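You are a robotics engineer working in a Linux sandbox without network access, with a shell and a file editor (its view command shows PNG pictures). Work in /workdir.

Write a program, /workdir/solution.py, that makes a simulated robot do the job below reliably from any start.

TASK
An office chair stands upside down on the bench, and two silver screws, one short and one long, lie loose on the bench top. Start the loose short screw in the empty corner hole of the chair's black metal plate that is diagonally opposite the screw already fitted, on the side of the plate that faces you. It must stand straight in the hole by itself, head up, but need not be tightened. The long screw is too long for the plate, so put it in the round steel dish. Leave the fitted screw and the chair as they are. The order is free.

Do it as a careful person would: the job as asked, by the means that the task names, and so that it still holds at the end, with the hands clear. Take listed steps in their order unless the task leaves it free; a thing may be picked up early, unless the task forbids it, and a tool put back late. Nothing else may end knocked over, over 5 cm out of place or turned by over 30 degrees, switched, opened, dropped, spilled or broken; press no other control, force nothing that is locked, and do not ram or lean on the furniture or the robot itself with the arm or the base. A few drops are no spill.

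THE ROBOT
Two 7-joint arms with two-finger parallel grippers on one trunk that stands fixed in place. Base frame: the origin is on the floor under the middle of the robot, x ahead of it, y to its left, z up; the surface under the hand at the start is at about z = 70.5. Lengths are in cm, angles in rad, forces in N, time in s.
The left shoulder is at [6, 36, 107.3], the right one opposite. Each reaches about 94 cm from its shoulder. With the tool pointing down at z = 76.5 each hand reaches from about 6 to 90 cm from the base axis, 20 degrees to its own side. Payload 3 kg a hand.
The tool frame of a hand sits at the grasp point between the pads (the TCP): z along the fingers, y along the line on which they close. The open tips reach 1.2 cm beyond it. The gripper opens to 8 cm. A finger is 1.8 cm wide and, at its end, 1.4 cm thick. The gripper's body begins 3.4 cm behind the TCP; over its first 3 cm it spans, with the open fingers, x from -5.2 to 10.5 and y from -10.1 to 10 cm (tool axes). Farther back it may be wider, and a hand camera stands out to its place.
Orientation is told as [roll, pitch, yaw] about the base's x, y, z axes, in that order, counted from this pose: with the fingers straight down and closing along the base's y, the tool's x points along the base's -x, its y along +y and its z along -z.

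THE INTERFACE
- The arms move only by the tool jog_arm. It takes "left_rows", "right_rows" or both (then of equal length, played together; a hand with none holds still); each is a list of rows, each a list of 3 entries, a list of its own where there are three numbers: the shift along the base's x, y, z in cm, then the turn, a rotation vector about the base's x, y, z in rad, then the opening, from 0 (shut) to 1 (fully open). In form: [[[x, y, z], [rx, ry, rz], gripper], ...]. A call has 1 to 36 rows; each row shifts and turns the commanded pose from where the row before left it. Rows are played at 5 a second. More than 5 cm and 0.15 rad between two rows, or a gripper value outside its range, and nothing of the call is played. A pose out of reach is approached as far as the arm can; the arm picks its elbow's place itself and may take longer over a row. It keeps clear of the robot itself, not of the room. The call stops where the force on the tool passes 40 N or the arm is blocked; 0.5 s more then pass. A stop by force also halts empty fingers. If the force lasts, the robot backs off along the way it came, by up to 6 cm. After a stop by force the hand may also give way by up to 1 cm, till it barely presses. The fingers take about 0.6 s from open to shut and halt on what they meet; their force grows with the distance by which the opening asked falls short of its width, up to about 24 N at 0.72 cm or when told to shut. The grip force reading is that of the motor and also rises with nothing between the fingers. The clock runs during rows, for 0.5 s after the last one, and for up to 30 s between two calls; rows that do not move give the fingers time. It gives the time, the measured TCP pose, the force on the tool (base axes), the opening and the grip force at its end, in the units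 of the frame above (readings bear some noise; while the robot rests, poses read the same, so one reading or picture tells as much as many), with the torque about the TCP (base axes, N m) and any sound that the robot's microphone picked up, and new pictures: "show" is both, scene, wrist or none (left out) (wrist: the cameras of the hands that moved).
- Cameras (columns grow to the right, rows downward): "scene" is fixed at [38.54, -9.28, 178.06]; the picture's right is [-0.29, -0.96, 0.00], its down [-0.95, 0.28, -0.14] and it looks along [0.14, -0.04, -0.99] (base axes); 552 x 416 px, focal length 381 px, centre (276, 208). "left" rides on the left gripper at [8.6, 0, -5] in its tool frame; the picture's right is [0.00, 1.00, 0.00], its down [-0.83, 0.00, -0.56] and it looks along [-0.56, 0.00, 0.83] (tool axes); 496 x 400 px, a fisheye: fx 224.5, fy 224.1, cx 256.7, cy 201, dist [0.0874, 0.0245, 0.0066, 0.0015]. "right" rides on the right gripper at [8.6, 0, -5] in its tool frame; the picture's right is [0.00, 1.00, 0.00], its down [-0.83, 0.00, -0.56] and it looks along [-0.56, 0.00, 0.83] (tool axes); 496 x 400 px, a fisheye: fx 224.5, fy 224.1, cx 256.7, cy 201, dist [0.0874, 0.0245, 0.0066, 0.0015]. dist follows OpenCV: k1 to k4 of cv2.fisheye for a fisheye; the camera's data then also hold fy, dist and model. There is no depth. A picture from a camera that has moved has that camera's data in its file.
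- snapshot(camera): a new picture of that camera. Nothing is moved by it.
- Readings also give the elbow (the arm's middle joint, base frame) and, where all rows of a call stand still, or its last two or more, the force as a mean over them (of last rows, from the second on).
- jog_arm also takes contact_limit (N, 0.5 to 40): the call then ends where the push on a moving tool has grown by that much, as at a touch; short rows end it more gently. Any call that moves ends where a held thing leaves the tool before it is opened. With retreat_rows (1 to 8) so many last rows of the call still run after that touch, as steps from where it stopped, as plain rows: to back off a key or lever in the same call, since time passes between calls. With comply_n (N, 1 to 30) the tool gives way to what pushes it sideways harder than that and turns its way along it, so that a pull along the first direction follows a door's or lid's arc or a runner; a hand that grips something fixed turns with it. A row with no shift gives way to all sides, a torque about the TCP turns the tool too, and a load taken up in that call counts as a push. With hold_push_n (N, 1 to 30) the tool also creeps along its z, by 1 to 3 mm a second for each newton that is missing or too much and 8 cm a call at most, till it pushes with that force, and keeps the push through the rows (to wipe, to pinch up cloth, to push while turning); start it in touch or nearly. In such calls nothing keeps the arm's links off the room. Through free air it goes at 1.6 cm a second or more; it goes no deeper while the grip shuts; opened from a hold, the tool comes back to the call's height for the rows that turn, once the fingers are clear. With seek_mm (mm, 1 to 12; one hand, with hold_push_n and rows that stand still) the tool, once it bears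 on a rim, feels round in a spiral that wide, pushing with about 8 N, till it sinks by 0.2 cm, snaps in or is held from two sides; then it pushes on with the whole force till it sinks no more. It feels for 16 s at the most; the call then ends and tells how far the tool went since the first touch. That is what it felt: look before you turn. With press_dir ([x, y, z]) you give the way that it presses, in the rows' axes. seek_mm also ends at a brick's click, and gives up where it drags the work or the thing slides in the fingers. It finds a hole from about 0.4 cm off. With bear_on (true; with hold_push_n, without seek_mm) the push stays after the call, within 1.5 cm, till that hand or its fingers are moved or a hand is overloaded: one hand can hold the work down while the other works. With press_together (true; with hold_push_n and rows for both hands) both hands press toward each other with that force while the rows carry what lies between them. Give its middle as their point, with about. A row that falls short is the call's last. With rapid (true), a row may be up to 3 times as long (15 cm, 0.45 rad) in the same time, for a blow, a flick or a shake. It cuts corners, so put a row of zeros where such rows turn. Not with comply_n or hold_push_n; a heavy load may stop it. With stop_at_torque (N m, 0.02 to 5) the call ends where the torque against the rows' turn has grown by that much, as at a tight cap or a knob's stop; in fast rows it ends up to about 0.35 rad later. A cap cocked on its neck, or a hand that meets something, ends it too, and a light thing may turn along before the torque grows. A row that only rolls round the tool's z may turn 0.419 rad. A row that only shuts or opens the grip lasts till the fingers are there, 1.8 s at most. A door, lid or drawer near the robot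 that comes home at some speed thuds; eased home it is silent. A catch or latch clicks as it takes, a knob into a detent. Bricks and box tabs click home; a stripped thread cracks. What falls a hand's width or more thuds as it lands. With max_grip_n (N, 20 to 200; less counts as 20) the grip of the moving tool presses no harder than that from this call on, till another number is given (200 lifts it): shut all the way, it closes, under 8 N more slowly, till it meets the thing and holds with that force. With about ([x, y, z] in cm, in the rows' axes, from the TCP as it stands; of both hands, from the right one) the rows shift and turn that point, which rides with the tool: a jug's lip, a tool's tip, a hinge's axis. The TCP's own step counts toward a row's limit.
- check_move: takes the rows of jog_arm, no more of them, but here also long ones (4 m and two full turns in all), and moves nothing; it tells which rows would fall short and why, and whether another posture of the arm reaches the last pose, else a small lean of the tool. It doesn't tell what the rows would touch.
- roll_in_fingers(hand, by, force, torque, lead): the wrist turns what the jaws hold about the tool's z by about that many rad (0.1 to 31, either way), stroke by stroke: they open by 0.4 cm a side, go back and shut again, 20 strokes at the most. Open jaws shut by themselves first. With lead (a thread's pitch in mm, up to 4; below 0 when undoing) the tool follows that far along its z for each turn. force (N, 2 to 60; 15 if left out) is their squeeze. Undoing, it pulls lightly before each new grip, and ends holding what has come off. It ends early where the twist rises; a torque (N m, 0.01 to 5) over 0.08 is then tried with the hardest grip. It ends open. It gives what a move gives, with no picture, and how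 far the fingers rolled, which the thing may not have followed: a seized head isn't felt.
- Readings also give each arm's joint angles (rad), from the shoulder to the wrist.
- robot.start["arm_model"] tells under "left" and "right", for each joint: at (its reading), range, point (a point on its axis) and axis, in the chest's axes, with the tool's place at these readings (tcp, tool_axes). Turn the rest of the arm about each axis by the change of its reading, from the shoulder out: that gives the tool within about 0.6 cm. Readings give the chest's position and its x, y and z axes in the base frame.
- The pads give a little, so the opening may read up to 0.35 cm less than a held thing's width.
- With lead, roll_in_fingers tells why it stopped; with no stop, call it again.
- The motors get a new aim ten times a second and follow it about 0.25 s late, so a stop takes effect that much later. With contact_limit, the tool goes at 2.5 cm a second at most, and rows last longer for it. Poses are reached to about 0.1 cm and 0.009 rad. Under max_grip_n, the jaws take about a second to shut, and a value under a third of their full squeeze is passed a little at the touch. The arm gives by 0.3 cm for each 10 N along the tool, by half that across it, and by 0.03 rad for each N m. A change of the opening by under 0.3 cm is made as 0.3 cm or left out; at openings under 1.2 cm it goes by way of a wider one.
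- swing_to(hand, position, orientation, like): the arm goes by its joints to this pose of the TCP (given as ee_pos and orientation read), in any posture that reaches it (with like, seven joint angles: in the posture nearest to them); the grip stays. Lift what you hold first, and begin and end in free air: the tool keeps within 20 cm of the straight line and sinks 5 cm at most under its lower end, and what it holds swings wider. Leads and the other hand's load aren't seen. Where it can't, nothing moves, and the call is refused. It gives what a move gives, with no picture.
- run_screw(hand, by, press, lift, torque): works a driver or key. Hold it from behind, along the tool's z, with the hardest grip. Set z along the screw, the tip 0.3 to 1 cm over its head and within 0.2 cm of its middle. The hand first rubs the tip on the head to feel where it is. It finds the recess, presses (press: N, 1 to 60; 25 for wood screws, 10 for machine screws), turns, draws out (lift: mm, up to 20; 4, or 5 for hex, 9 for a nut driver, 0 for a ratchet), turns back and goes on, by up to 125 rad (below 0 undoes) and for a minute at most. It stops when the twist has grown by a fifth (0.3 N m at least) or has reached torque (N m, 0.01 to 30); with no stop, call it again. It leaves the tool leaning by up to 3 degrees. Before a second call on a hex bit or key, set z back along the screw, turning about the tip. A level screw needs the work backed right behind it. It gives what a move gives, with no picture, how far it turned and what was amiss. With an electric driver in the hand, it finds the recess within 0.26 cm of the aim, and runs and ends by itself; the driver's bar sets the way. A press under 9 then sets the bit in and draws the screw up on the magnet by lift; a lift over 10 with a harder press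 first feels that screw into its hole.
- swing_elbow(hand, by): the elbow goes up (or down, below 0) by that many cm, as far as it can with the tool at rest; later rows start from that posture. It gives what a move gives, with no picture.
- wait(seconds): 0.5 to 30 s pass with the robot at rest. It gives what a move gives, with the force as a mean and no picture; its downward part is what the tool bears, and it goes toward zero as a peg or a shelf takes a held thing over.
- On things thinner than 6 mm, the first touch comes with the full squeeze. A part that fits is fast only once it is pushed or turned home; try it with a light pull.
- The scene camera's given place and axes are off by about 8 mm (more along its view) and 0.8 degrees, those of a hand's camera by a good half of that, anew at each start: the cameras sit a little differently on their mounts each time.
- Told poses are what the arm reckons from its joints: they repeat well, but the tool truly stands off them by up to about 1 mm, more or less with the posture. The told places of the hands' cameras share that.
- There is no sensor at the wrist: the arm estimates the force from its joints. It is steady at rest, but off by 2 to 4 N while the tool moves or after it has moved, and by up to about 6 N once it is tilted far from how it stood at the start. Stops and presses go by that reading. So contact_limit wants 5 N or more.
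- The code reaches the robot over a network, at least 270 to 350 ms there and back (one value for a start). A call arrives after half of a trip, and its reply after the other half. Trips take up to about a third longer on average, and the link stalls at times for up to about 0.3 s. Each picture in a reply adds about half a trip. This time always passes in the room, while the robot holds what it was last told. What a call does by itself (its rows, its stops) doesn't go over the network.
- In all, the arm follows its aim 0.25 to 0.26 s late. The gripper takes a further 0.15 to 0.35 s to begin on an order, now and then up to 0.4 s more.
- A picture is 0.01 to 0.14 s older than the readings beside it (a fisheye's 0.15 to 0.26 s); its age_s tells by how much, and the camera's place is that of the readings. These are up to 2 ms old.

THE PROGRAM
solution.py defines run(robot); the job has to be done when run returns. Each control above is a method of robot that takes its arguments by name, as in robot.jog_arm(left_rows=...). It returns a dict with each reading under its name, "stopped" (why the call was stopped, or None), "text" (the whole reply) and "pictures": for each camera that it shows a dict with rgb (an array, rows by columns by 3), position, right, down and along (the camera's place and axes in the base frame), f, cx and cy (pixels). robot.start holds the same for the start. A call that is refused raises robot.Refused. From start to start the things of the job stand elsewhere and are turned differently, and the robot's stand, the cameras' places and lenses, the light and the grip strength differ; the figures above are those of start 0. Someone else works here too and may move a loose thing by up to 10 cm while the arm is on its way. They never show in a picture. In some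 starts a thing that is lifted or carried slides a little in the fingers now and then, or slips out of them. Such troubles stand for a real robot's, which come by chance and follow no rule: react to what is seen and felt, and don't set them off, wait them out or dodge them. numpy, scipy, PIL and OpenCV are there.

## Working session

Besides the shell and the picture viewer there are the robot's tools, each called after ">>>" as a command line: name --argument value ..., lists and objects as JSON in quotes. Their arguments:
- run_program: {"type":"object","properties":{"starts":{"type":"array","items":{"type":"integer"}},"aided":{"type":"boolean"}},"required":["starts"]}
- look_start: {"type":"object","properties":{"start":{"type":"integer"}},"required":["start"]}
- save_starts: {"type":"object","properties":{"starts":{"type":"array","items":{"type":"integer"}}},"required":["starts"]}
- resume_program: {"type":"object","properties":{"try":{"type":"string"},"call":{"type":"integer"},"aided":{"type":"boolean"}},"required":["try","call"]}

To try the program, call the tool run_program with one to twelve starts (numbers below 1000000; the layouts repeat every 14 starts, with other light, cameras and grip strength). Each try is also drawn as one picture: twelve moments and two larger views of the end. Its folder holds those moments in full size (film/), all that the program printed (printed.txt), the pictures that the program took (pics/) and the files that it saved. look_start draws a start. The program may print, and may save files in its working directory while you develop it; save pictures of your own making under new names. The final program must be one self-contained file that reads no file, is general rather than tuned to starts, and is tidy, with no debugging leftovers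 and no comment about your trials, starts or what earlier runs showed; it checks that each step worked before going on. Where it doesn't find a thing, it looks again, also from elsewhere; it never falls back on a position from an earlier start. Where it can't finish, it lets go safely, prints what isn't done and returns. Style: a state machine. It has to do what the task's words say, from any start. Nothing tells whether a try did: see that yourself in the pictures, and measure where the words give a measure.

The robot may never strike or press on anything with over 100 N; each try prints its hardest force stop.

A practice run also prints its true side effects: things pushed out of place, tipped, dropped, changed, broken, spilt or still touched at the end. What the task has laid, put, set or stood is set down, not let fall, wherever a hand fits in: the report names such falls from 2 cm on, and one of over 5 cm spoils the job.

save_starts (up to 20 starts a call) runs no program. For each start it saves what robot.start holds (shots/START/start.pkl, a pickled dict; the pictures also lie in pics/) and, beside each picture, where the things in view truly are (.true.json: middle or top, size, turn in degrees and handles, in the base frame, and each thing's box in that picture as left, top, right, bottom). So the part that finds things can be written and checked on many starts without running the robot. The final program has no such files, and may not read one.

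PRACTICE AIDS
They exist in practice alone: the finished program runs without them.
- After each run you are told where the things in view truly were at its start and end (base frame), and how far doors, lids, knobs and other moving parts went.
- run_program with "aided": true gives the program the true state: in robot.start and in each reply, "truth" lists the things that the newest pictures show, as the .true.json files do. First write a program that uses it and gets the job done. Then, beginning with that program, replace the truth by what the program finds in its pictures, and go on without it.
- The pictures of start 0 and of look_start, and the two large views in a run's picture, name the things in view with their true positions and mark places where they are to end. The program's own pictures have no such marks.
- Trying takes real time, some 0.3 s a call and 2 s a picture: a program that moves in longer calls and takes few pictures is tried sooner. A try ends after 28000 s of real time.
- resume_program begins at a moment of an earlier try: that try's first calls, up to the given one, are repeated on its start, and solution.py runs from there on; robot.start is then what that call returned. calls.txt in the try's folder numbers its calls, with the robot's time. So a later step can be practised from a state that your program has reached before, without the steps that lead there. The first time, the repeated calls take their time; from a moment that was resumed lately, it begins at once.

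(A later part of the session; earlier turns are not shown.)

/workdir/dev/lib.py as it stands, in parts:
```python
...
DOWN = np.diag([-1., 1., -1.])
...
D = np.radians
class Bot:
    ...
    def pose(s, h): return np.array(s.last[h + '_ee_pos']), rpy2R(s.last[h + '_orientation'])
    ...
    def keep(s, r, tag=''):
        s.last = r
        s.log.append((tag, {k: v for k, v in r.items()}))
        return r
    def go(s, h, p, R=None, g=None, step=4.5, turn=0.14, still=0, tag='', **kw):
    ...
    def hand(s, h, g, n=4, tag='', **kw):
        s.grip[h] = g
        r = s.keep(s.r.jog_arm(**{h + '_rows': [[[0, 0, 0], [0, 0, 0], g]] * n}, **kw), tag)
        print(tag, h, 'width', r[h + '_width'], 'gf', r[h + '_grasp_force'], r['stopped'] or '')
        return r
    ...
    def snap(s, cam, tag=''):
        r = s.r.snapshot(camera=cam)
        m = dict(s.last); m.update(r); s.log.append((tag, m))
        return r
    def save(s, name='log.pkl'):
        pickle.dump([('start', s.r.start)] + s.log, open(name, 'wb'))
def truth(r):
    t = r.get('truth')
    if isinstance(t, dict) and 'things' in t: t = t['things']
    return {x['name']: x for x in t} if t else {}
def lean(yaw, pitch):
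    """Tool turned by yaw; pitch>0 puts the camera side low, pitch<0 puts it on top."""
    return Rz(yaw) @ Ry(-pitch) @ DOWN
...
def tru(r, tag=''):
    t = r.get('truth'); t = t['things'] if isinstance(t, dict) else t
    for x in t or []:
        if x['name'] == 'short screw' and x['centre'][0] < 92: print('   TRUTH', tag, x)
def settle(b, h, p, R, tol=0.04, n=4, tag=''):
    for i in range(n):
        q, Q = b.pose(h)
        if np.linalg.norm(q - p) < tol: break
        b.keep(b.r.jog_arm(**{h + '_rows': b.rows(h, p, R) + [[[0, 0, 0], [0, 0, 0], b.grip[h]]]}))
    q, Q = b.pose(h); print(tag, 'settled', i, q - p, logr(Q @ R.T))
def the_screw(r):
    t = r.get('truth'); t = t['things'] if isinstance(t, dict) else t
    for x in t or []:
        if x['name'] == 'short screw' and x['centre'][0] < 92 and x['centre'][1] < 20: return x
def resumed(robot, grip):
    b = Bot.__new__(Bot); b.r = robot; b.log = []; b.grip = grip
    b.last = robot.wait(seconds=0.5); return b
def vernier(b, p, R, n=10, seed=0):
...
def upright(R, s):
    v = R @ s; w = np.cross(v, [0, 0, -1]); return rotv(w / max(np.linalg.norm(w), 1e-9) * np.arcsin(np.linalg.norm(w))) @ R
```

>>> resume_program --try "runs/006_start0" --call 25 --aided true

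```text
start 0: the program ran to its end; ended at 139 s after 61 calls; force stops 0; side effects: screw short is still touched; picture: runs/008_start0/film.png
truly, at the start (base frame, cm): short screw middle [53.9, 3.6, 71.0], turned -90.0 degrees; near right plate hole top [85.5, 1.1, 78.0], turned -90.0 degrees; long screw middle [53.5, 17.6, 71.0], turned -90.0 degrees; screw dish middle [36.5, -28.1, 71.8], turned 105.0 degrees; castor middle [63.0, 8.6, 116.7], turned -90.0 degrees; castor socket middle [85.7, -16.7, 113.5], turned to 0.0 degrees (shut 0.0, open 360.0); gas lift middle [92.9, 12.5, 106.1], slid to -0.0 (shut -10.0, open 0.0); stubby screwdriver middle [57.7, -35.9, 72.1], turned 87.0 degrees; five-star base middle [92.9, 12.5, 112.1], turned to -0.0 degrees (shut 0.0, open 360.0); tilt housing middle [93.1, 11.8, 84.0], turned to -0.0 degrees (shut 0.0, open 12.0); red screwdriver middle [88.8, 29.0, 80.0], turned -175.0 degrees; tilt mechanism middle [92.8, 13.1, 80.3], turned -78.0 degrees; tension knob middle [94.5, 5.2, 85.2], turned to 360.0 degrees (shut 0.0, open 1440.0); chair seat middle [94.4, 14.2, 74.5], turned -90.0 degrees; lint roller middle [68.5, -62.1, 73.1], turned -86.0 degrees
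truly, at the end (base frame, cm): short screw middle [85.4, 1.1, 79.3], turned -174.0 degrees; near right plate hole top [85.5, 1.1, 78.0], turned -90.0 degrees; long screw middle [53.5, 17.6, 71.0], turned -90.0 degrees; screw dish middle [36.5, -28.1, 71.8], turned 105.0 degrees; tension knob middle [94.5, 5.2, 85.2], turned to 360.0 degrees (shut 0.0, open 1440.0); tilt housing middle [93.1, 11.8, 84.0], turned to -0.0 degrees (shut 0.0, open 12.0); tilt mechanism middle [92.8, 13.1, 80.3], turned -78.0 degrees; chair seat middle [94.4, 14.2, 74.5], turned -90.0 degrees; height lever middle [101.9, 16.9, 84.5], turned to -0.0 degrees (shut 0.0, open 12.0); short screw middle [96.4, 24.2, 77.9], turned -70.0 degrees; gas lift middle [92.9, 12.5, 106.1], slid to -0.0 (shut -10.0, open 0.0); red screwdriver middle [88.8, 29.0, 80.0], turned -175.0 degrees; five-star base middle [92.9, 12.5, 112.0], turned to -0.0 degrees (shut 0.0, open 360.0); castor middle [63.0, 8.6, 116.7], turned -90.0 degrees; castor socket middle [85.7, -16.7, 113.5], turned to 0.0 degrees (shut 0.0, open 360.0)
truly, parts that move: castor socket turns from 0 (shut) to 360 (open) degrees: 0 at the start, 0 to 0 on the way, 0 at the end; gas lift slides from -100 (shut) to 0 (open) mm: -0 at the start, -0 to -0 on the way, -0 at the end; five-star base turns from 0 (shut) to 360 (open) degrees: -0 at the start, -0 to -0 on the way, -0 at the end; tilt housing turns from 0 (shut) to 12 (open) degrees: -0 at the start, -0 to -0 on the way, -0 at the end; tension knob turns from 0 (shut) to 1440 (open) degrees: 360 at the start, 360 to 360 on the way, 360 at the end; height lever turns from 0 (shut) to 12 (open) degrees: -0 at the start, -0 to -0 on the way, -0 at the end
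 2.6], 'yaw': -175.0, 'tilt': 3, 'foot_top_z': [78.5, 81.1]} stopped in row 9 (right hand): the force on the tool changed by as much as was asked; the commanded pose now lies on the row's line, as far along as the tool got
 right at [84.68  0.83 81.84] err [-0.05 -0.05 -0.05] rerr 0.003 F [0.7, -0.9, -1.9] w 1.16 q [0.044, 1.363, 0.599, 0.969, -1.384, 0.209, -2.332] 
 settled 3 [-0.036 -0.039  0.01 ] [-0.002  0.001 -0.002]
 right at [84.72  0.82 81.33] err [-0.01 -0.06  0.74] rerr 0.008 F [0.0, -1.6, 0.4] w 1.16 q [0.044, 1.382, 0.604, 0.955, -1.372, 0.197, -2.358] stopped in row 9 (right hand): the force on the tool changed by as much as was asked; the commanded pose now lies on the row's line, as far along as the tool got
PECK [0, 0.12] tip [-0.006  0.08   0.042] F [0.0, -1.6, 0.4] {'name': 'short screw', 'centre': [85.4, 1.1, 79.8], 'size': [1.3, 1.3, 2.6], 'yaw': -174.0, 'tilt': 2, 'foot_top_z': [78.5, 81.1]} stopped in row 9 (right hand): the force on the tool changed by as much as was asked; the commanded pose now lies on the row's line, as far along as the tool got
 right at [84.71  0.62 81.9 ] err [-0.02 -0.02  0.01] rerr 0.005 F [0.6, -0.6, -2.8] w 1.16 q [0.042, 1.358, 0.59, 0.976, -1.381, 0.204, -2.332] 
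 settled 3 [ 0.074 -0.029  0.06 ] [-0.003 -0.001 -0.003]
 right at [84.72  0.6  81.37] err [-0.01 -0.04  0.78] rerr 0.006 F [1.8, -2.6, -1.7] w 1.16 q [0.049, 1.37, 0.585, 0.962, -1.377, 0.199, -2.335] stopped in row 9 (right hand): the force on the tool changed by as much as was asked; the commanded pose now lies on the row's line, as far along as the tool got
PECK [0, -0.12] tip [-0.001 -0.174  0.08 ] F [1.8, -2.6, -1.7] {'name': 'short screw', 'centre': [85.4, 0.9, 79.8], 'size': [1.3, 1.3, 2.6], 'yaw': -175.0, 'tilt': 2, 'foot_top_z': [78.5, 81.1]} stopped in row 9 (right hand): the force on the tool changed by as much as was asked; the commanded pose now lies on the row's line, as far along as the tool got
 right at [84.77  0.82 81.86] err [ 0.04  0.06 -0.03] rerr 0.009 F [0.5, -3.6, -1.4] w 1.16 q [0.044, 1.368, 0.597, 0.965, -1.367, 0.194, -2.354] 
 settled 3 [-0.026  0.001 -0.02 ] [-0.003 -0.001  0.006]
 right at [84.82  0.81 80.84] err [0.09 0.05 0.25] rerr 0.004 F [-0.4, -3.8, 3.2] w 1.16 q [0.059, 1.391, 0.581, 0.937, -1.367, 0.195, -2.347] 
PECK [0, 0] tip [ 0.102  0.043 -0.449] F [-0.4, -3.8, 3.2] {'name': 'short screw', 'centre': [85.4, 1.1, 79.3], 'size': [1.3, 1.3, 2.6], 'yaw': -174.0, 'tilt': 2, 'foot_top_z': [78.0, 80.6]} None
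```

```bash
cd /workdir; grep -aE "vernier|PECK|settled" $(ls -d runs/* | tail -1)/printed.txt | sed "s/'name': 'short screw', //; s/'size': .1.3, 1.3, 2.6., //" | cut -c1-230
```

```text
vernier centre [-0.553  0.046  1.602] [0.034 0.018 0.024] axis [-0.737  0.03   0.675] theta 47.5454394992075 side 1.7224028262075124 res [ 0.397  0.306 -0.56  -0.898 -1.207 -0.535  0.293  0.274  0.445 -1.114 -1.287 -0.81 ]
 settled 3 [-0.016  0.001  0.02 ] [-0.003 -0.001 -0.003]
PECK [0, 0] tip [-0.004  0.003 -0.505] F [0.6, -1.5, 0.1] {'centre': [85.4, 1.1, 79.3], 'yaw': -173.0, 'tilt': 1, 'foot_top_z': [78.0, 80.6]} stopped in row 13 (right hand): the force on the tool changed by as much as was asked; t
 settled 2 [0.034 0.001 0.   ] [-0.004  0.001 -0.002]
PECK [0.06, 0] tip [ 0.023  0.043 -0.496] F [-0.8, -3.0, 2.5] {'centre': [85.5, 1.1, 79.3], 'yaw': -173.0, 'tilt': 1, 'foot_top_z': [78.0, 80.6]} None
 settled 2 [-0.006  0.011  0.03 ] [-0.003 -0.001 -0.003]
PECK [-0.06, 0] tip [-0.029 -0.003  0.001] F [-0.2, -1.1, -1.6] {'centre': [85.4, 1.1, 79.8], 'yaw': -173.0, 'tilt': 1, 'foot_top_z': [78.5, 81.1]} stopped in row 10 (right hand): the force on the tool changed by as much as was as
 settled 3 [ 0.044 -0.069 -0.06 ] [-0.001 -0.002 -0.003]
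PECK [0, 0.06] tip [ 0.063  0.048 -0.468] F [1.9, -1.9, -0.9] {'centre': [85.4, 1.1, 79.3], 'yaw': -174.0, 'tilt': 0, 'foot_top_z': [78.0, 80.6]} stopped in row 12 (right hand): the force on the tool changed by as much as was aske
 settled 1 [-0.016 -0.009 -0.02 ] [-0.001 -0.002 -0.   ]
PECK [0, -0.06] tip [-0.017 -0.057  0.027] F [1.4, -2.3, -0.8] {'centre': [85.4, 1.0, 79.8], 'yaw': -174.0, 'tilt': 1, 'foot_top_z': [78.5, 81.1]} stopped in row 9 (right hand): the force on the tool changed by as much as was aske
 settled 1 [ 0.004 -0.009  0.02 ] [-0.     0.    -0.003]
PECK [0.12, 0] tip [ 0.174 -0.042  0.04 ] F [1.3, -3.7, 0.1] {'centre': [85.5, 1.0, 79.8], 'yaw': -174.0, 'tilt': 0, 'foot_top_z': [78.5, 81.1]} stopped in row 7 (right hand): the force on the tool changed by as much as was asked;
 settled 2 [ 0.014 -0.009  0.   ] [-0.     0.    -0.003]
PECK [-0.12, 0] tip [-0.056 -0.002  0.1  ] F [1.0, -1.9, -0.7] {'centre': [85.3, 1.1, 79.8], 'yaw': -175.0, 'tilt': 3, 'foot_top_z': [78.5, 81.1]} stopped in row 9 (right hand): the force on the tool changed by as much as was aske
 settled 3 [-0.036 -0.039  0.01 ] [-0.002  0.001 -0.002]
PECK [0, 0.12] tip [-0.006  0.08   0.042] F [0.0, -1.6, 0.4] {'centre': [85.4, 1.1, 79.8], 'yaw': -174.0, 'tilt': 2, 'foot_top_z': [78.5, 81.1]} stopped in row 9 (right hand): the force on the tool changed by as much as was asked;
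 settled 3 [ 0.074 -0.029  0.06 ] [-0.003 -0.001 -0.003]
PECK [0, -0.12] tip [-0.001 -0.174  0.08 ] F [1.8, -2.6, -1.7] {'centre': [85.4, 0.9, 79.8], 'yaw': -175.0, 'tilt': 2, 'foot_top_z': [78.5, 81.1]} stopped in row 9 (right hand): the force on the tool changed by as much as was aske
 settled 3 [-0.026  0.001 -0.02 ] [-0.003 -0.001  0.006]
PECK [0, 0] tip [ 0.102  0.043 -0.449] F [-0.4, -3.8, 3.2] {'centre': [85.4, 1.1, 79.3], 'yaw': -174.0, 'tilt': 2, 'foot_top_z': [78.0, 80.6]} None
```

```bash
cd /workdir/dev; tail -3 ../runs/008_start0/calls.txt; cat > exp8.py <<'EOF'
def run(robot):
    b = resumed(robot, {'left': 1, 'right': 0})
    try:
        tru(b.hand('right', 0.3, 6, show='wrist'))
        p, R = b.pose('right')
        tru(b.go('right', p + [-1.5, -0.7, 3], R, still=2, step=1, show='wrist'))
    finally:
        b.save()
EOF
cat lib.py exp8.py > ../solution.py
```

```text
84 134.1 s jog_arm
85 135.4 s jog_arm
86 139.0 s jog_arm
```

>>> resume_program --try "runs/008_start0" --call 86 --aided true

```text
start 0: the program ran to its end; ended at 145 s after 3 calls; force stops 0; side effects: none; picture: runs/009_start0/film.png
truly, at the start (base frame, cm): short screw middle [53.9, 3.6, 71.0], turned -90.0 degrees; near right plate hole top [85.5, 1.1, 78.0], turned -90.0 degrees; long screw middle [53.5, 17.6, 71.0], turned -90.0 degrees; screw dish middle [36.5, -28.1, 71.8], turned 105.0 degrees; castor middle [63.0, 8.6, 116.7], turned -90.0 degrees; castor socket middle [85.7, -16.7, 113.5], turned to 0.0 degrees (shut 0.0, open 360.0); gas lift middle [92.9, 12.5, 106.1], slid to -0.0 (shut -10.0, open 0.0); stubby screwdriver middle [57.7, -35.9, 72.1], turned 87.0 degrees; five-star base middle [92.9, 12.5, 112.1], turned to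 -0.0 degrees (shut 0.0, open 360.0); tilt housing middle [93.1, 11.8, 84.0], turned to -0.0 degrees (shut 0.0, open 12.0); red screwdriver middle [88.8, 29.0, 80.0], turned -175.0 degrees; tilt mechanism middle [92.8, 13.1, 80.3], turned -78.0 degrees; tension knob middle [94.5, 5.2, 85.2], turned to 360.0 degrees (shut 0.0, open 1440.0); chair seat middle [94.4, 14.2, 74.5], turned -90.0 degrees; lint roller middle [68.5, -62.1, 73.1], turned -86.0 degrees
truly, at the end (base frame, cm): short screw middle [85.3, 0.9, 79.3], turned 176.0 degrees; near right plate hole top [85.5, 1.1, 78.0], turned -90.0 degrees; long screw middle [53.5, 17.6, 71.0], turned -90.0 degrees; screw dish middle [36.5, -28.1, 71.8], turned 105.0 degrees; tension knob middle [94.5, 5.2, 85.2], turned to 360.0 degrees (shut 0.0, open 1440.0); tilt housing middle [93.1, 11.8, 84.0], turned to -0.0 degrees (shut 0.0, open 12.0); tilt mechanism middle [92.8, 13.1, 80.3], turned -78.0 degrees; chair seat middle [94.4, 14.2, 74.5], turned -90.0 degrees; height lever middle [101.9, 16.9, 84.5], turned to -0.0 degrees (shut 0.0, open 12.0); gas lift middle [92.9, 12.5, 106.1], slid to -0.0 (shut -10.0, open 0.0); short screw middle [96.4, 24.2, 77.9], turned -70.0 degrees; five-star base middle [92.9, 12.5, 112.0], turned to -0.0 degrees (shut 0.0, open 360.0); red screwdriver middle [88.8, 29.0, 80.0], turned -175.0 degrees; castor socket middle [85.7, -16.7, 113.5], turned to 0.0 degrees (shut 0.0, open 360.0); castor middle [63.0, 8.6, 116.7], turned -90.0 degrees
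truly, parts that move: castor socket turns from 0 (shut) to 360 (open) degrees: 0 at the start, 0 to 0 on the way, 0 at the end; gas lift slides from -100 (shut) to 0 (open) mm: -0 at the start, -0 to -0 on the way, -0 at the end; five-star base turns from 0 (shut) to 360 (open) degrees: -0 at the start, -0 to -0 on the way, -0 at the end; tilt housing turns from 0 (shut) to 12 (open) degrees: -0 at the start, -0 to -0 on the way, -0 at the end; tension knob turns from 0 (shut) to 1440 (open) degrees: 360 at the start, 360 to 360 on the way, 360 at the end; height lever turns from 0 (shut) to 12 (open) degrees: -0 at the start, -0 to -0 on the way, -0 at the end
 right width 2.44 gf 0.1 
   TRUTH  {'name': 'short screw', 'centre': [85.3, 0.9, 79.3], 'size': [1.3, 1.3, 2.6], 'yaw': 176.0, 'tilt': 13, 'foot_top_z': [77.8, 80.7]}
 right at [83.28 -0.04 83.85] err [-0.01 -0.06  0.  ] rerr 0.0 F [-0.1, -1.4, -2.0] w 2.44 q [0.012, 1.243, 0.553, 1.121, -1.428, 0.176, -2.224] 
   TRUTH  {'name': 'short screw', 'centre': [85.3, 0.9, 79.3], 'size': [1.3, 1.3, 2.6], 'yaw': 176.0, 'tilt': 13, 'foot_top_z': [77.8, 80.7]}
```

```bash
cd /workdir/dev; cat >> lib.py <<'EOF'
def brief(r):
    s = the_screw(r); return s and (s['centre'], s['yaw'], s['tilt'], s['foot_top_z'], [k for k in s if k not in ('name', 'centre', 'size', 'yaw', 'tilt', 'foot_top_z')])
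def turn_about(b, pivot_tool, ang, dz=0, step=0.06, **kw):
    p, R = b.pose('right'); n = max(1, int(np.ceil(abs(ang) / step)))
    rows = [[[0, 0, dz / n], [0, 0, ang / n], b.grip['right']]] * n + [[[0, 0, 0], [0, 0, 0], b.grip['right']]]
    r = b.keep(b.r.jog_arm(right_rows=rows, about=list(R @ pivot_tool), **kw), 'turn')
    p, R = b.pose('right')
    print('TURN', round(np.degrees(ang)), 'az', round(np.degrees(np.arctan2(R[1, 2], R[0, 2])), 1), 'pivot', p + R @ pivot_tool, 'F', r['right_wrist_force'], r['right_ft_torque'], 'q', r['right_joint angles'], brief(r) if r.get('pictures') else '', r['stopped'], r.get('sound'))
    return r
EOF
cat > exp9.py <<'EOF'
def run(robot):
    b = resumed(robot, {'left': 1, 'right': 0})
    c = np.array([-0.553, 0.046, 1.602]); s = np.array([-0.737, 0.03, 0.675]); tip = c + 1.3 * s
    try:
        turn_about(b, tip, D(25), show='wrist')
        for i in range(5):
            r = turn_about(b, tip, D(-10), dz=-0.003, show='wrist')
        print(r['text'])
        print(brief(b.hand('right', 0.3, 6, show='wrist')))
        p, R = b.pose('right')
        print(brief(b.go('right', p + [-1.5, -0.7, 3], R, still=2, step=1, show='wrist')))
    finally:
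        b.save()
EOF
cat lib.py exp9.py > ../solution.py
```

```text
(no output)
```

>>> resume_program --try "runs/008_start0" --call 86 --aided true

```text
start 0: the program ran to its end; ended at 156 s after 9 calls; force stops 0; side effects: none; picture: runs/010_start0/film.png
truly, at the start (base frame, cm): short screw middle [53.9, 3.6, 71.0], turned -90.0 degrees; near right plate hole top [85.5, 1.1, 78.0], turned -90.0 degrees; long screw middle [53.5, 17.6, 71.0], turned -90.0 degrees; screw dish middle [36.5, -28.1, 71.8], turned 105.0 degrees; castor middle [63.0, 8.6, 116.7], turned -90.0 degrees; castor socket middle [85.7, -16.7, 113.5], turned to 0.0 degrees (shut 0.0, open 360.0); gas lift middle [92.9, 12.5, 106.1], slid to -0.0 (shut -10.0, open 0.0); stubby screwdriver middle [57.7, -35.9, 72.1], turned 87.0 degrees; five-star base middle [92.9, 12.5, 112.1], turned to -0.0 degrees (shut 0.0, open 360.0); tilt housing middle [93.1, 11.8, 84.0], turned to -0.0 degrees (shut 0.0, open 12.0); red screwdriver middle [88.8, 29.0, 80.0], turned -175.0 degrees; tilt mechanism middle [92.8, 13.1, 80.3], turned -78.0 degrees; tension knob middle [94.5, 5.2, 85.2], turned to 360.0 degrees (shut 0.0, open 1440.0); chair seat middle [94.4, 14.2, 74.5], turned -90.0 degrees; lint roller middle [68.5, -62.1, 73.1], turned -86.0 degrees
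truly, at the end (base frame, cm): short screw middle [85.4, 0.9, 79.3], turned 163.0 degrees; near right plate hole top [85.5, 1.1, 78.0], turned -90.0 degrees; long screw middle [53.5, 17.6, 71.0], turned -90.0 degrees; screw dish middle [36.5, -28.1, 71.8], turned 105.0 degrees; tension knob middle [94.5, 5.2, 85.2], turned to 360.0 degrees (shut 0.0, open 1440.0); tilt housing middle [93.1, 11.8, 84.0], turned to -0.0 degrees (shut 0.0, open 12.0); tilt mechanism middle [92.8, 13.1, 80.3], turned -78.0 degrees; chair seat middle [94.4, 14.2, 74.5], turned -90.0 degrees; height lever middle [101.9, 16.9, 84.5], turned to -0.0 degrees (shut 0.0, open 12.0); gas lift middle [92.9, 12.5, 106.1], slid to -0.0 (shut -10.0, open 0.0); short screw middle [96.4, 24.2, 77.9], turned -70.0 degrees; red screwdriver middle [88.8, 29.0, 80.0], turned -175.0 degrees; five-star base middle [92.9, 12.5, 112.0], turned to -0.0 degrees (shut 0.0, open 360.0); castor socket middle [85.7, -16.7, 113.5], turned to 0.0 degrees (shut 0.0, open 360.0); castor middle [63.0, 8.6, 116.7], turned -90.0 degrees
truly, parts that move: castor socket turns from 0 (shut) to 360 (open) degrees: 0 at the start, 0 to 0 on the way, 0 at the end; gas lift slides from -100 (shut) to 0 (open) mm: -0 at the start, -0 to -0 on the way, -0 at the end; five-star base turns from 0 (shut) to 360 (open) degrees: -0 at the start, -0 to -0 on the way, -0 at the end; tilt housing turns from 0 (shut) to 12 (open) degrees: -0 at the start, -0 to -0 on the way, -0 at the end; tension knob turns from 0 (shut) to 1440 (open) degrees: 360 at the start, 360 to 360 on the way, 360 at the end; height lever turns from 0 (shut) to 12 (open) degrees: -0 at the start, -0 to -0 on the way, -0 at the end
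TURN 25 az 51.9 pivot [85.505  1.051 78.038] F [1.1, -1.4, -0.9] [0.18, 0.01, 0.25] q [-0.145, 1.621, 1.11, 0.948, -1.04, 0.361, -3.463] ([85.5, 1.0, 79.3], -149.0, 2, [78.0, 80.6], []) None None
TURN -10 az 41.9 pivot [85.52   1.077 78.062] F [0.0, -1.8, -2.6] [0.15, -0.23, 0.23] q [-0.087, 1.525, 0.902, 0.965, -1.148, 0.236, -3.056] ([85.4, 1.0, 79.3], -159.0, 2, [78.0, 80.6], []) None None
TURN -10 az 32.0 pivot [85.559  1.032 78.028] F [0.3, -3.3, -2.5] [0.27, -0.24, 0.27] q [0.007, 1.429, 0.679, 0.949, -1.258, 0.185, -2.609] ([85.5, 1.0, 79.3], -168.0, 1, [78.0, 80.6], []) None None
TURN -10 az 22.0 pivot [85.526  1.031 78.038] F [1.3, -2.5, -0.8] [0.17, -0.06, 0.33] q [0.11, 1.349, 0.483, 0.942, -1.372, 0.208, -2.178] ([85.4, 1.0, 79.3], -178.0, 1, [78.0, 80.6], []) None None
TURN -10 az 11.8 pivot [85.491  1.081 78.056] F [0.7, -2.1, -1.2] [0.12, 0.02, 0.24] q [0.194, 1.299, 0.372, 0.944, -1.435, 0.305, -1.876] ([85.4, 1.1, 79.3], 172.0, 1, [78.0, 80.6], []) None None
TURN -10 az 1.8 pivot [85.507  1.032 78.052] F [0.2, -1.4, -1.1] [0.01, -0.26, 0.0] q [0.262, 1.276, 0.312, 0.937, -1.449, 0.44, -1.674] ([85.4, 1.0, 79.3], 163.0, 1, [78.0, 80.6], []) None None
time: 151.1
left_ee_pos: [49.96, 25.02, 88.04]
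left_orientation: [0.001, -0.349, -1.476]
left_wrist_force: [0.9, 0.4, 0.0]
left_ft_torque: [0.01, 0.21, -0.13]
left_width: 8.0
left_grasp_force: 0.0
left_joint angles: [0.51, 0.073, -0.297, 2.569, 0.77, 0.52, -1.941]
left_elbow: [16.09, 33.1, 138.2]
right_ee_pos: [84.69, 1.02, 80.84]
right_orientation: [-0.052, 0.832, 3.103]
right_wrist_force: [0.2, -1.4, -1.1]
right_ft_torque: [0.01, -0.26, 0.0]
right_width: 1.16
right_grasp_force: 24.1
right_joint angles: [0.262, 1.276, 0.312, 0.937, -1.449, 0.44, -1.674]
right_elbow: [36.7, -25.1, 109.01]
right joints allow a turn about the tool's z of: [3.84, -1.92]
chest position: [-0.0, -0.0, 107.29]
chest axes: [[1.0, 0.0, 0.0], [0.0, 1.0, 0.0], [0.0, 0.0, 1.0]]
 right width 2.36 gf 0.1 
([85.4, 0.9, 79.3], 163.0, 6, [77.9, 80.6], [])
 right at [83.18  0.31 83.83] err [-0.01 -0.01 -0.02] rerr 0.0 F [-0.4, -1.4, -0.7] w 2.36 q [0.218, 1.134, 0.34, 1.121, -1.525, 0.449, -1.588] 
([85.4, 0.9, 79.3], 163.0, 6, [77.9, 80.6], [])
```

```bash
cd /workdir/dev; cat ../runs/010_start0/calls.txt | tail -4; cat > exp10.py <<'EOF'
def run(robot):
    b = resumed(robot, {'left': 1, 'right': 0.3})
    g = np.array([-0.1, 0, 0.7])
    head = np.array([85.5, 1.07, 80.27])
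    try:
        for k in range(10):
            R = lean(D(180 + 2), D(-49)); 
            if k == 0: b.go('right', head - R @ g, R, still=1)
            turn_about(b, g, D(50), step=0.12)
            R = lean(D(180 + 52), D(-49)); settle(b, 'right', head - R @ g, R)
            print('shut', brief(b.hand('right', 0, 5, show='wrist')), b.last['right_wrist_force'])
            turn_about(b, g, D(-50), dz=-0.02, step=0.1, show='wrist')
            print('open', brief(b.hand('right', 0.3, 5, show='wrist')))
            head[2] -= 0.014
    finally:
        b.save()
EOF
cat lib.py exp10.py > ../solution.py
```

```text
92 149.3 s jog_arm
93 151.1 s jog_arm
94 153.7 s jog_arm
95 155.9 s jog_arm
```

>>> resume_program --try "runs/010_start0" --call 94 --aided true

```text
start 0: the program ran to its end; ended at 289 s after 66 calls; force stops 0; side effects: none; picture: runs/011_start0/film.png
truly, at the start (base frame, cm): short screw middle [53.9, 3.6, 71.0], turned -90.0 degrees; near right plate hole top [85.5, 1.1, 78.0], turned -90.0 degrees; long screw middle [53.5, 17.6, 71.0], turned -90.0 degrees; screw dish middle [36.5, -28.1, 71.8], turned 105.0 degrees; castor middle [63.0, 8.6, 116.7], turned -90.0 degrees; castor socket middle [85.7, -16.7, 113.5], turned to 0.0 degrees (shut 0.0, open 360.0); gas lift middle [92.9, 12.5, 106.1], slid to -0.0 (shut -10.0, open 0.0); stubby screwdriver middle [57.7, -35.9, 72.1], turned 87.0 degrees; five-star base middle [92.9, 12.5, 112.1], turned to -0.0 degrees (shut 0.0, open 360.0); tilt housing middle [93.1, 11.8, 84.0], turned to -0.0 degrees (shut 0.0, open 12.0); red screwdriver middle [88.8, 29.0, 80.0], turned -175.0 degrees; tilt mechanism middle [92.8, 13.1, 80.3], turned -78.0 degrees; tension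 knob middle [94.5, 5.2, 85.2], turned to 360.0 degrees (shut 0.0, open 1440.0); chair seat middle [94.4, 14.2, 74.5], turned -90.0 degrees; lint roller middle [68.5, -62.1, 73.1], turned -86.0 degrees
truly, at the end (base frame, cm): short screw middle [85.3, 1.1, 79.3], turned -21.0 degrees; near right plate hole top [85.5, 1.1, 78.0], turned -90.0 degrees; long screw middle [53.5, 17.6, 71.0], turned -90.0 degrees; screw dish middle [36.5, -28.1, 71.8], turned 105.0 degrees; tension knob middle [94.5, 5.2, 85.2], turned to 360.0 degrees (shut 0.0, open 1440.0); tilt housing middle [93.1, 11.8, 84.0], turned to -0.0 degrees (shut 0.0, open 12.0); tilt mechanism middle [92.8, 13.1, 80.3], turned -78.0 degrees; chair seat middle [94.4, 14.2, 74.5], turned -90.0 degrees; height lever middle [101.9, 16.9, 84.5], turned to -0.0 degrees (shut 0.0, open 12.0); short screw middle [96.4, 24.2, 77.9], turned -70.0 degrees; gas lift middle [92.9, 12.5, 106.1], slid to -0.01 (shut -10.0, open 0.0); red screwdriver middle [88.8, 29.0, 80.0], turned -175.0 degrees; five-star base middle [92.9, 12.5, 112.0], turned to 0.0 degrees (shut 0.0, open 360.0); castor middle [63.0, 8.6, 116.7], turned -90.0 degrees; castor socket middle [85.7, -16.7, 113.5], turned to -0.0 degrees (shut 0.0, open 360.0)
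truly, parts that move: castor socket turns from 0 (shut) to 360 (open) degrees: 0 at the start, 0 to 0 on the way, -0 at the end; gas lift slides from -100 (shut) to 0 (open) mm: -0 at the start, -0.1 to -0 on the way, -0.1 at the end; five-star base turns from 0 (shut) to 360 (open) degrees: -0 at the start, -0 to -0 on the way, 0 at the end; tilt housing turns from 0 (shut) to 12 (open) degrees: -0 at the start, -0 to -0 on the way, -0 at the end; tension knob turns from 0 (shut) to 1440 (open) degrees: 360 at the start, 360 to 360 on the way, 360 at the end; height lever turns from 0 (shut) to 12 (open) degrees: -0 at the start, -0 to -0 on the way, -0 at the end
6, 0.143, 0.915, -1.328, 0.367, -1.698] ([85.4, 1.0, 79.3], -161.0, 7, [77.9, 80.6], []) None None
 right width 2.36 gf 0.0 
open ([85.3, 1.0, 79.3], -160.0, 10, [77.9, 80.7], [])
TURN 50 az 52.2 pivot [85.474  1.026 80.176] F [-0.2, -1.6, -1.5] [0.24, -0.21, 0.09] q [-0.126, 1.616, 1.075, 0.939, -0.942, 0.316, -3.576]  None None
 settled 3 [ 0.015  0.015 -0.051] [-0.     0.     0.002]
 right width 1.16 gf 24.1 
shut ([85.4, 1.0, 79.3], -165.0, 5, [77.9, 80.7], []) [1.4, -3.0, -1.0]
TURN -50 az 1.8 pivot [85.5    1.115 80.273] F [0.5, -2.8, -1.8] [0.05, -0.08, 0.04] q [0.351, 1.272, 0.136, 0.916, -1.29, 0.368, -1.728] ([85.3, 1.1, 79.4], 142.0, 5, [78.1, 80.8], []) None None
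 right width 2.44 gf 0.1 
open ([85.3, 1.1, 79.3], 138.0, 8, [77.9, 80.7], [])
TURN 50 az 51.9 pivot [85.534  1.084 80.224] F [0.9, -2.7, -1.0] [0.31, -0.12, 0.15] q [-0.117, 1.609, 1.061, 0.934, -0.932, 0.314, -3.562]  None None
 settled 3 [ 0.025 -0.035  0.063] [ 0.002  0.003 -0.003]
 right width 1.16 gf 24.2 
shut ([85.4, 1.0, 79.3], 136.0, 6, [77.9, 80.7], []) [0.5, -2.7, -0.4]
TURN -50 az 1.7 pivot [85.575  1.023 80.238] F [0.9, -2.2, -1.3] [0.02, -0.21, 0.21] q [0.365, 1.272, 0.103, 0.916, -1.283, 0.356, -1.71] ([85.4, 1.0, 79.3], 83.0, 4, [78.0, 80.7], []) None None
 right width 2.36 gf 0.0 
open ([85.3, 0.9, 79.3], 86.0, 12, [77.8, 80.7], [])
TURN 50 az 51.8 pivot [85.547  1.005 80.216] F [2.3, -1.9, -1.8] [0.25, 0.08, 0.09] q [-0.12, 1.611, 1.065, 0.935, -0.93, 0.311, -3.574]  None None
 settled 3 [ 0.045 -0.045 -0.073] [-0.009  0.001  0.005]
 right width 1.16 gf 24.1 
shut ([85.4, 0.9, 79.3], 78.0, 8, [77.9, 80.6], []) [0.8, -1.9, -2.0]
TURN -50 az 2.0 pivot [85.483  1.056 80.156] F [3.0, -1.8, -0.9] [0.01, -0.05, 0.16] q [0.391, 1.269, 0.051, 0.923, -1.222, 0.332, -1.73] ([85.3, 1.1, 79.3], 24.0, 7, [77.9, 80.7], []) None None
 right width 2.44 gf 0.0 
open ([85.3, 1.1, 79.3], 25.0, 8, [77.9, 80.7], [])
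TURN 50 az 52.1 pivot [85.493  1.064 80.114] F [0.3, -3.1, -1.5] [0.28, -0.02, 0.03] q [-0.115, 1.604, 1.052, 0.935, -0.906, 0.312, -3.59]  None None
 settled 0 [-0.005 -0.005 -0.029] [-0.003  0.001  0.003]
 right width 1.12 gf 23.4 
shut ([85.4, 0.9, 79.3], 28.0, 7, [77.9, 80.7], []) [0.3, -3.0, -1.3]
TURN -50 az 1.8 pivot [85.532  1.074 80.195] F [-0.3, -1.4, -0.2] [-0.15, -0.05, 0.03] q [0.382, 1.272, 0.072, 0.918, -1.236, 0.344, -1.735] ([85.3, 1.1, 79.4], -21.0, 6, [78.0, 80.8], []) None None
 right width 2.36 gf 0.1 
open ([85.3, 1.1, 79.3], -21.0, 8, [77.9, 80.7], [])
```

```bash
cd /workdir; grep -aE "^shut|^open|TURN -" $(ls -d runs/* | tail -1)/printed.txt | sed 's/ q \[[^]]*\]//' | cut -c1-200
```

```text
shut ([85.4, 1.0, 79.3], 162.0, 5, [77.9, 80.6], []) [1.0, -1.2, 0.4]
TURN -50 az 2.1 pivot [85.563  1.047 80.306] F [2.8, -3.2, 0.3] [-0.04, -0.15, 0.15] ([85.3, 1.1, 79.3], 113.0, 5, [77.9, 80.6], []) None None
open ([85.4, 0.8, 79.2], 108.0, 15, [77.8, 80.7], [])
shut ([85.3, 1.0, 79.3], 97.0, 8, [77.9, 80.7], []) [0.8, -3.7, -1.5]
TURN -50 az 2.3 pivot [85.503  1.129 80.276] F [0.7, -2.6, -0.8] [0.08, -0.16, 0.28] ([85.3, 1.1, 79.4], 47.0, 8, [78.0, 80.8], []) None None
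open ([85.3, 1.1, 79.3], 47.0, 10, [77.8, 80.7], [])
shut ([85.4, 1.0, 79.3], 43.0, 8, [77.9, 80.7], []) [0.0, -2.0, 0.6]
TURN -50 az 2.2 pivot [85.443  1.068 80.276] F [1.1, -2.3, -0.1] [0.09, -0.15, 0.29] ([85.3, 1.1, 79.3], -12.0, 8, [78.0, 80.7], []) None None
open ([85.3, 1.1, 79.3], -5.0, 9, [77.9, 80.7], [])
shut ([85.4, 1.0, 79.3], -3.0, 6, [77.9, 80.7], []) [1.1, -1.7, -1.8]
TURN -50 az 2.1 pivot [85.512  1.057 80.315] F [1.1, -2.1, -0.1] [0.01, 0.19, 0.12] ([85.3, 1.0, 79.4], -49.0, 6, [78.0, 80.8], []) None None
open ([85.3, 1.1, 79.3], -63.0, 6, [77.9, 80.7], [])
shut ([85.4, 1.0, 79.3], -60.0, 4, [77.9, 80.6], []) [1.3, -2.4, -1.0]
TURN -50 az 1.9 pivot [85.483  1.115 80.356] F [-0.1, -1.6, -0.8] [-0.04, -0.13, 0.15] ([85.3, 1.1, 79.4], -110.0, 6, [78.0, 80.8], []) None None
open ([85.3, 1.1, 79.3], -112.0, 9, [77.9, 80.7], [])
shut ([85.4, 1.0, 79.3], -114.0, 5, [77.9, 80.6], []) [0.2, -2.5, -1.0]
TURN -50 az 2.0 pivot [85.495  1.017 80.118] F [0.3, -2.5, -0.4] [0.07, -0.22, 0.21] ([85.4, 1.0, 79.3], -161.0, 7, [77.9, 80.6], []) None None
open ([85.3, 1.0, 79.3], -160.0, 10, [77.9, 80.7], [])
shut ([85.4, 1.0, 79.3], -165.0, 5, [77.9, 80.7], []) [1.4, -3.0, -1.0]
TURN -50 az 1.8 pivot [85.5    1.115 80.273] F [0.5, -2.8, -1.8] [0.05, -0.08, 0.04] ([85.3, 1.1, 79.4], 142.0, 5, [78.1, 80.8], []) None None
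open ([85.3, 1.1, 79.3], 138.0, 8, [77.9, 80.7], [])
shut ([85.4, 1.0, 79.3], 136.0, 6, [77.9, 80.7], []) [0.5, -2.7, -0.4]
TURN -50 az 1.7 pivot [85.575  1.023 80.238] F [0.9, -2.2, -1.3] [0.02, -0.21, 0.21] ([85.4, 1.0, 79.3], 83.0, 4, [78.0, 80.7], []) None None
open ([85.3, 0.9, 79.3], 86.0, 12, [77.8, 80.7], [])
shut ([85.4, 0.9, 79.3], 78.0, 8, [77.9, 80.6], []) [0.8, -1.9, -2.0]
TURN -50 az 2.0 pivot [85.483  1.056 80.156] F [3.0, -1.8, -0.9] [0.01, -0.05, 0.16] ([85.3, 1.1, 79.3], 24.0, 7, [77.9, 80.7], []) None None
open ([85.3, 1.1, 79.3], 25.0, 8, [77.9, 80.7], [])
shut ([85.4, 0.9, 79.3], 28.0, 7, [77.9, 80.7], []) [0.3, -3.0, -1.3]
TURN -50 az 1.8 pivot [85.532  1.074 80.195] F [-0.3, -1.4, -0.2] [-0.15, -0.05, 0.03] ([85.3, 1.1, 79.4], -21.0, 6, [78.0, 80.8], []) None None
open ([85.3, 1.1, 79.3], -21.0, 8, [77.9, 80.7], [])
```

```bash
cd /workdir/dev; cat > exp11.py <<'EOF'
def run(robot):
    b = resumed(robot, {'left': 1, 'right': 0})
    c = np.array([-0.553, 0.046, 1.602]); s = np.array([-0.737, 0.03, 0.675]); tip = c + 1.3 * s
    try:
        turn_about(b, tip, D(28), show='wrist')
        r = turn_about(b, tip, D(-0.1), show='wrist', hold_push_n=10, press_dir=[0, 0, -1]); print(r['text'][:200])
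        for i in range(4):
            r = turn_about(b, tip, D(-21), show='wrist', hold_push_n=10, press_dir=[0, 0, -1])
        print(r['text'][:200])
        r = turn_about(b, tip, D(-0.1), dz=0.4, show='wrist')
        r = turn_about(b, tip, D(-0.1), dz=-0.4, show='wrist')
        print(brief(b.hand('right', 0.3, 6, show='wrist')))
    finally:
        b.save()
EOF
cat lib.py exp11.py > ../solution.py
```

```text
(no output)
```

>>> resume_program --try "runs/008_start0" --call 86 --aided true

```text
start 0: the program ran to its end; ended at 160 s after 10 calls; force stops 0; side effects: mechanism is still touched; picture: runs/012_start0/film.png
truly, at the start (base frame, cm): short screw middle [53.9, 3.6, 71.0], turned -90.0 degrees; near right plate hole top [85.5, 1.1, 78.0], turned -90.0 degrees; long screw middle [53.5, 17.6, 71.0], turned -90.0 degrees; screw dish middle [36.5, -28.1, 71.8], turned 105.0 degrees; castor middle [63.0, 8.6, 116.7], turned -90.0 degrees; castor socket middle [85.7, -16.7, 113.5], turned to 0.0 degrees (shut 0.0, open 360.0); gas lift middle [92.9, 12.5, 106.1], slid to -0.0 (shut -10.0, open 0.0); stubby screwdriver middle [57.7, -35.9, 72.1], turned 87.0 degrees; five-star base middle [92.9, 12.5, 112.1], turned to -0.0 degrees (shut 0.0, open 360.0); tilt housing middle [93.1, 11.8, 84.0], turned to -0.0 degrees (shut 0.0, open 12.0); red screwdriver middle [88.8, 29.0, 80.0], turned -175.0 degrees; tilt mechanism middle [92.8, 13.1, 80.3], turned -78.0 degrees; tension knob middle [94.5, 5.2, 85.2], turned to 360.0 degrees (shut 0.0, open 1440.0); chair seat middle [94.4, 14.2, 74.5], turned -90.0 degrees; lint roller middle [68.5, -62.1, 73.1], turned -86.0 degrees
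truly, at the end (base frame, cm): short screw middle [85.6, 1.3, 79.2], turned 140.0 degrees; near right plate hole top [85.5, 1.1, 78.0], turned -90.0 degrees; long screw middle [53.5, 17.6, 71.0], turned -90.0 degrees; screw dish middle [36.5, -28.1, 71.8], turned 105.0 degrees; tension knob middle [94.5, 5.2, 85.2], turned to 360.0 degrees (shut 0.0, open 1440.0); tilt housing middle [93.1, 11.8, 84.0], turned to -0.0 degrees (shut 0.0, open 12.0); tilt mechanism middle [92.8, 13.1, 80.3], turned -78.0 degrees; chair seat middle [94.4, 14.2, 74.5], turned -90.0 degrees; height lever middle [101.9, 16.9, 84.5], turned to -0.0 degrees (shut 0.0, open 12.0); short screw middle [96.4, 24.2, 77.9], turned -70.0 degrees; gas lift middle [92.9, 12.5, 106.1], slid to -0.01 (shut -10.0, open 0.0); red screwdriver middle [88.8, 29.0, 80.0], turned -175.0 degrees; five-star base middle [92.9, 12.5, 112.0], turned to -0.0 degrees (shut 0.0, open 360.0); castor middle [63.0, 8.6, 116.7], turned -90.0 degrees; castor socket middle [85.7, -16.7, 113.5], turned to 0.0 degrees (shut 0.0, open 360.0)
truly, parts that move: castor socket turns from 0 (shut) to 360 (open) degrees: 0 at the start, 0 to 0 on the way, 0 at the end; gas lift slides from -100 (shut) to 0 (open) mm: -0 at the start, -0.1 to -0 on the way, -0.1 at the end; five-star base turns from 0 (shut) to 360 (open) degrees: -0 at the start, -0 to -0 on the way, -0 at the end; tilt housing turns from 0 (shut) to 12 (open) degrees: -0 at the start, -0 to -0 on the way, -0 at the end; tension knob turns from 0 (shut) to 1440 (open) degrees: 360 at the start, 360 to 360 on the way, 360 at the end; height lever turns from 0 (shut) to 12 (open) degrees: -0 at the start, -0 to -0 on the way, -0 at the end
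TURN 28 az 54.7 pivot [85.481  1.067 78.076] F [0.4, -2.4, -0.9] [0.21, -0.05, 0.18] q [-0.155, 1.646, 1.157, 0.942, -1.012, 0.389, -3.566] ([85.4, 1.0, 79.3], -147.0, 2, [78.0, 80.6], []) None None
TURN 0 az 54.7 pivot [85.648  1.058 78.009] F [-0.3, -1.4, 11.0] [0.13, -0.12, 0.26] q [-0.15, 1.655, 1.164, 0.927, -1.005, 0.393, -3.59] ([85.5, 1.0, 79.3], -146.0, 3, [78.0, 80.6], []) None None
time: 143.8
left_ee_pos: [49.93, 25.02, 88.06]
left_orientation: [0.003, -0.349, -1.476]
left_wrist_force: [-0.2, 1.4, 1.0]
left_ft_torque: [-0.07, 0.08, -0.12]
left_width: 8.0
left_grasp_force: 0.0
l
TURN -21 az 33.8 pivot [85.731  1.031 77.966] F [2.0, -2.9, 9.6] [0.05, -0.13, 0.21] q [-0.003, 1.454, 0.714, 0.937, -1.225, 0.18, -2.704] ([85.6, 1.0, 79.3], -166.0, 4, [77.9, 80.6], []) None None
TURN -21 az 12.7 pivot [85.721  0.978 77.966] F [0.8, -4.2, 10.0] [-0.03, -0.3, 0.13] q [0.201, 1.309, 0.353, 0.927, -1.428, 0.281, -1.883] ([85.5, 1.0, 79.3], 173.0, 4, [77.9, 80.6], []) None None
TURN -21 az -8.2 pivot [85.7    1.126 77.876] F [3.1, -1.3, 10.7] [0.0, -0.06, 0.11] q [0.333, 1.306, 0.279, 0.86, -1.388, 0.595, -1.571] ([85.5, 1.1, 79.3], 152.0, 4, [77.9, 80.6], []) None None
TURN -21 az -23.7 pivot [85.644  1.176 77.806] F [-0.1, -0.4, 10.6] [0.0, -0.17, 0.21] q [0.464, 1.536, 0.295, 0.426, -1.234, 0.911, -1.604] ([85.5, 1.1, 79.3], 135.0, 6, [77.9, 80.6], []) None None
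time: 153.7
left_ee_pos: [49.94, 25.01, 88.05]
left_orientation: [0.004, -0.349, -1.478]
left_wrist_force: [-0.1, 1.4, 1.2]
left_ft_torque: [-0.04, 0.08, -0.11]
left_width: 8.0
left_grasp_force: 0.1
l
TURN 0 az -23.6 pivot [85.557  1.216 77.8  ] F [1.2, 0.3, 3.6] [0.09, -0.17, 0.2] q [0.452, 1.494, 0.293, 0.496, -1.244, 0.901, -1.576] ([85.5, 1.2, 79.3], 134.0, 6, [77.9, 80.6], []) None None
TURN 0 az -23.9 pivot [85.581  1.19  77.802] F [0.3, 0.8, 9.1] [0.01, -0.12, 0.15] q [0.466, 1.532, 0.286, 0.429, -1.222, 0.913, -1.602] ([85.5, 1.1, 79.3], 134.0, 5, [77.9, 80.6], []) None None
 right width 2.44 gf 0.1 
([85.6, 1.3, 79.2], 140.0, 14, [77.8, 80.7], [])
```

```bash
cd /workdir/dev; cat >> lib.py <<'EOF'
def aided_insert(b, T, az=20, nv=8):
    S = np.array(T['short screw']['centre']); H = np.array(T['near right plate hole']['top'])
    b.go('left', [40, 40, 92], DOWN, tag='L')
    b.go('right', [48, -20, 84], DOWN, tag='R', g=0.4)
    yaw = D(-31); head = S - 0.95 * np.array([np.cos(yaw), np.sin(yaw), 0]); head[2] = 71.15
    R = lean(yaw, D(30)); g = np.array([0.3, 0, 0.92]); p = head - R @ g
    b.go('right', S + [-3, -3, 7], lean(yaw, 0), tag='R')
    b.go('right', p + [0, 0, 3], R, tag='R')
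    b.go('right', p, R, tag='R', step=1, still=1); settle(b, 'right', p, R)
    b.hand('right', 0, 6)
    b.go('right', p + [0, 0, 4], R, tag='lift', step=1)
    b.go('right', [46, -18, 84], lean(0, 0), tag='R')
    b.go('right', [46, -18, 84], lean(D(90), 0), tag='R')
    b.go('right', [46, -18, 84], lean(D(180), D(-20)), tag='R')
    R = lean(D(180 + az), D(-49))
    b.go('right', H + [-22, -6, 8], R, tag='R')
    b.go('right', H + [-2.5, -1, 6.5], R, tag='R')
    c, s = vernier(b, H + [-2.5, -1, 6.5], R, nv)
    R = upright(R, s); tip = c + 1.3 * s
    H = H + [0.03, 0.02, 0.5]; p = H - R @ tip
    for off in ([0, 0], [.07, 0], [-.07, 0], [0, .07], [0, -.07], [.07, .07], [-.07, .07], [.07, -.07], [-.07, -.07]):
        q = p + [off[0], off[1], 0]
        b.go('right', q + [0, 0, 0.6], R, still=1); settle(b, 'right', q + [0, 0, 0.45], R)
        r = b.go('right', q - [0, 0, 0.6], R, still=2, step=0.1, contact_limit=5, show='wrist')
        t, Q = b.pose('right'); e = t + Q @ tip - H; print('PECK', off, 'tip', e, brief(r))
        if e[2] < -0.3: return c, s, t + Q @ tip
EOF
cat > exp12.py <<'EOF'
def run(robot):
    b = Bot(robot); T = truth(robot.start)
    try:
        c, s, H = aided_insert(b, T); print('INSERTED', c, s, H)
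        print(brief(b.hand('right', 0.35, 6, show='wrist')))
        p, R = b.pose('right')
        b.go('right', p + [-1, -0.5, 2.5], R, step=1)
        for t in (35, 20, 10, 5, 0):
            r = b.go('right', H + [0, 0, 4.4], lean(D(200), D(-t)), contact_limit=8, still=1, tag='UP %d' % t)
            if r['stopped']: break
        print(brief(b.snap('right')), b.last['text']); b.snap('scene')
    finally:
        b.save()
EOF
cat lib.py exp12.py > ../solution.py
```

```text
(no output)
```

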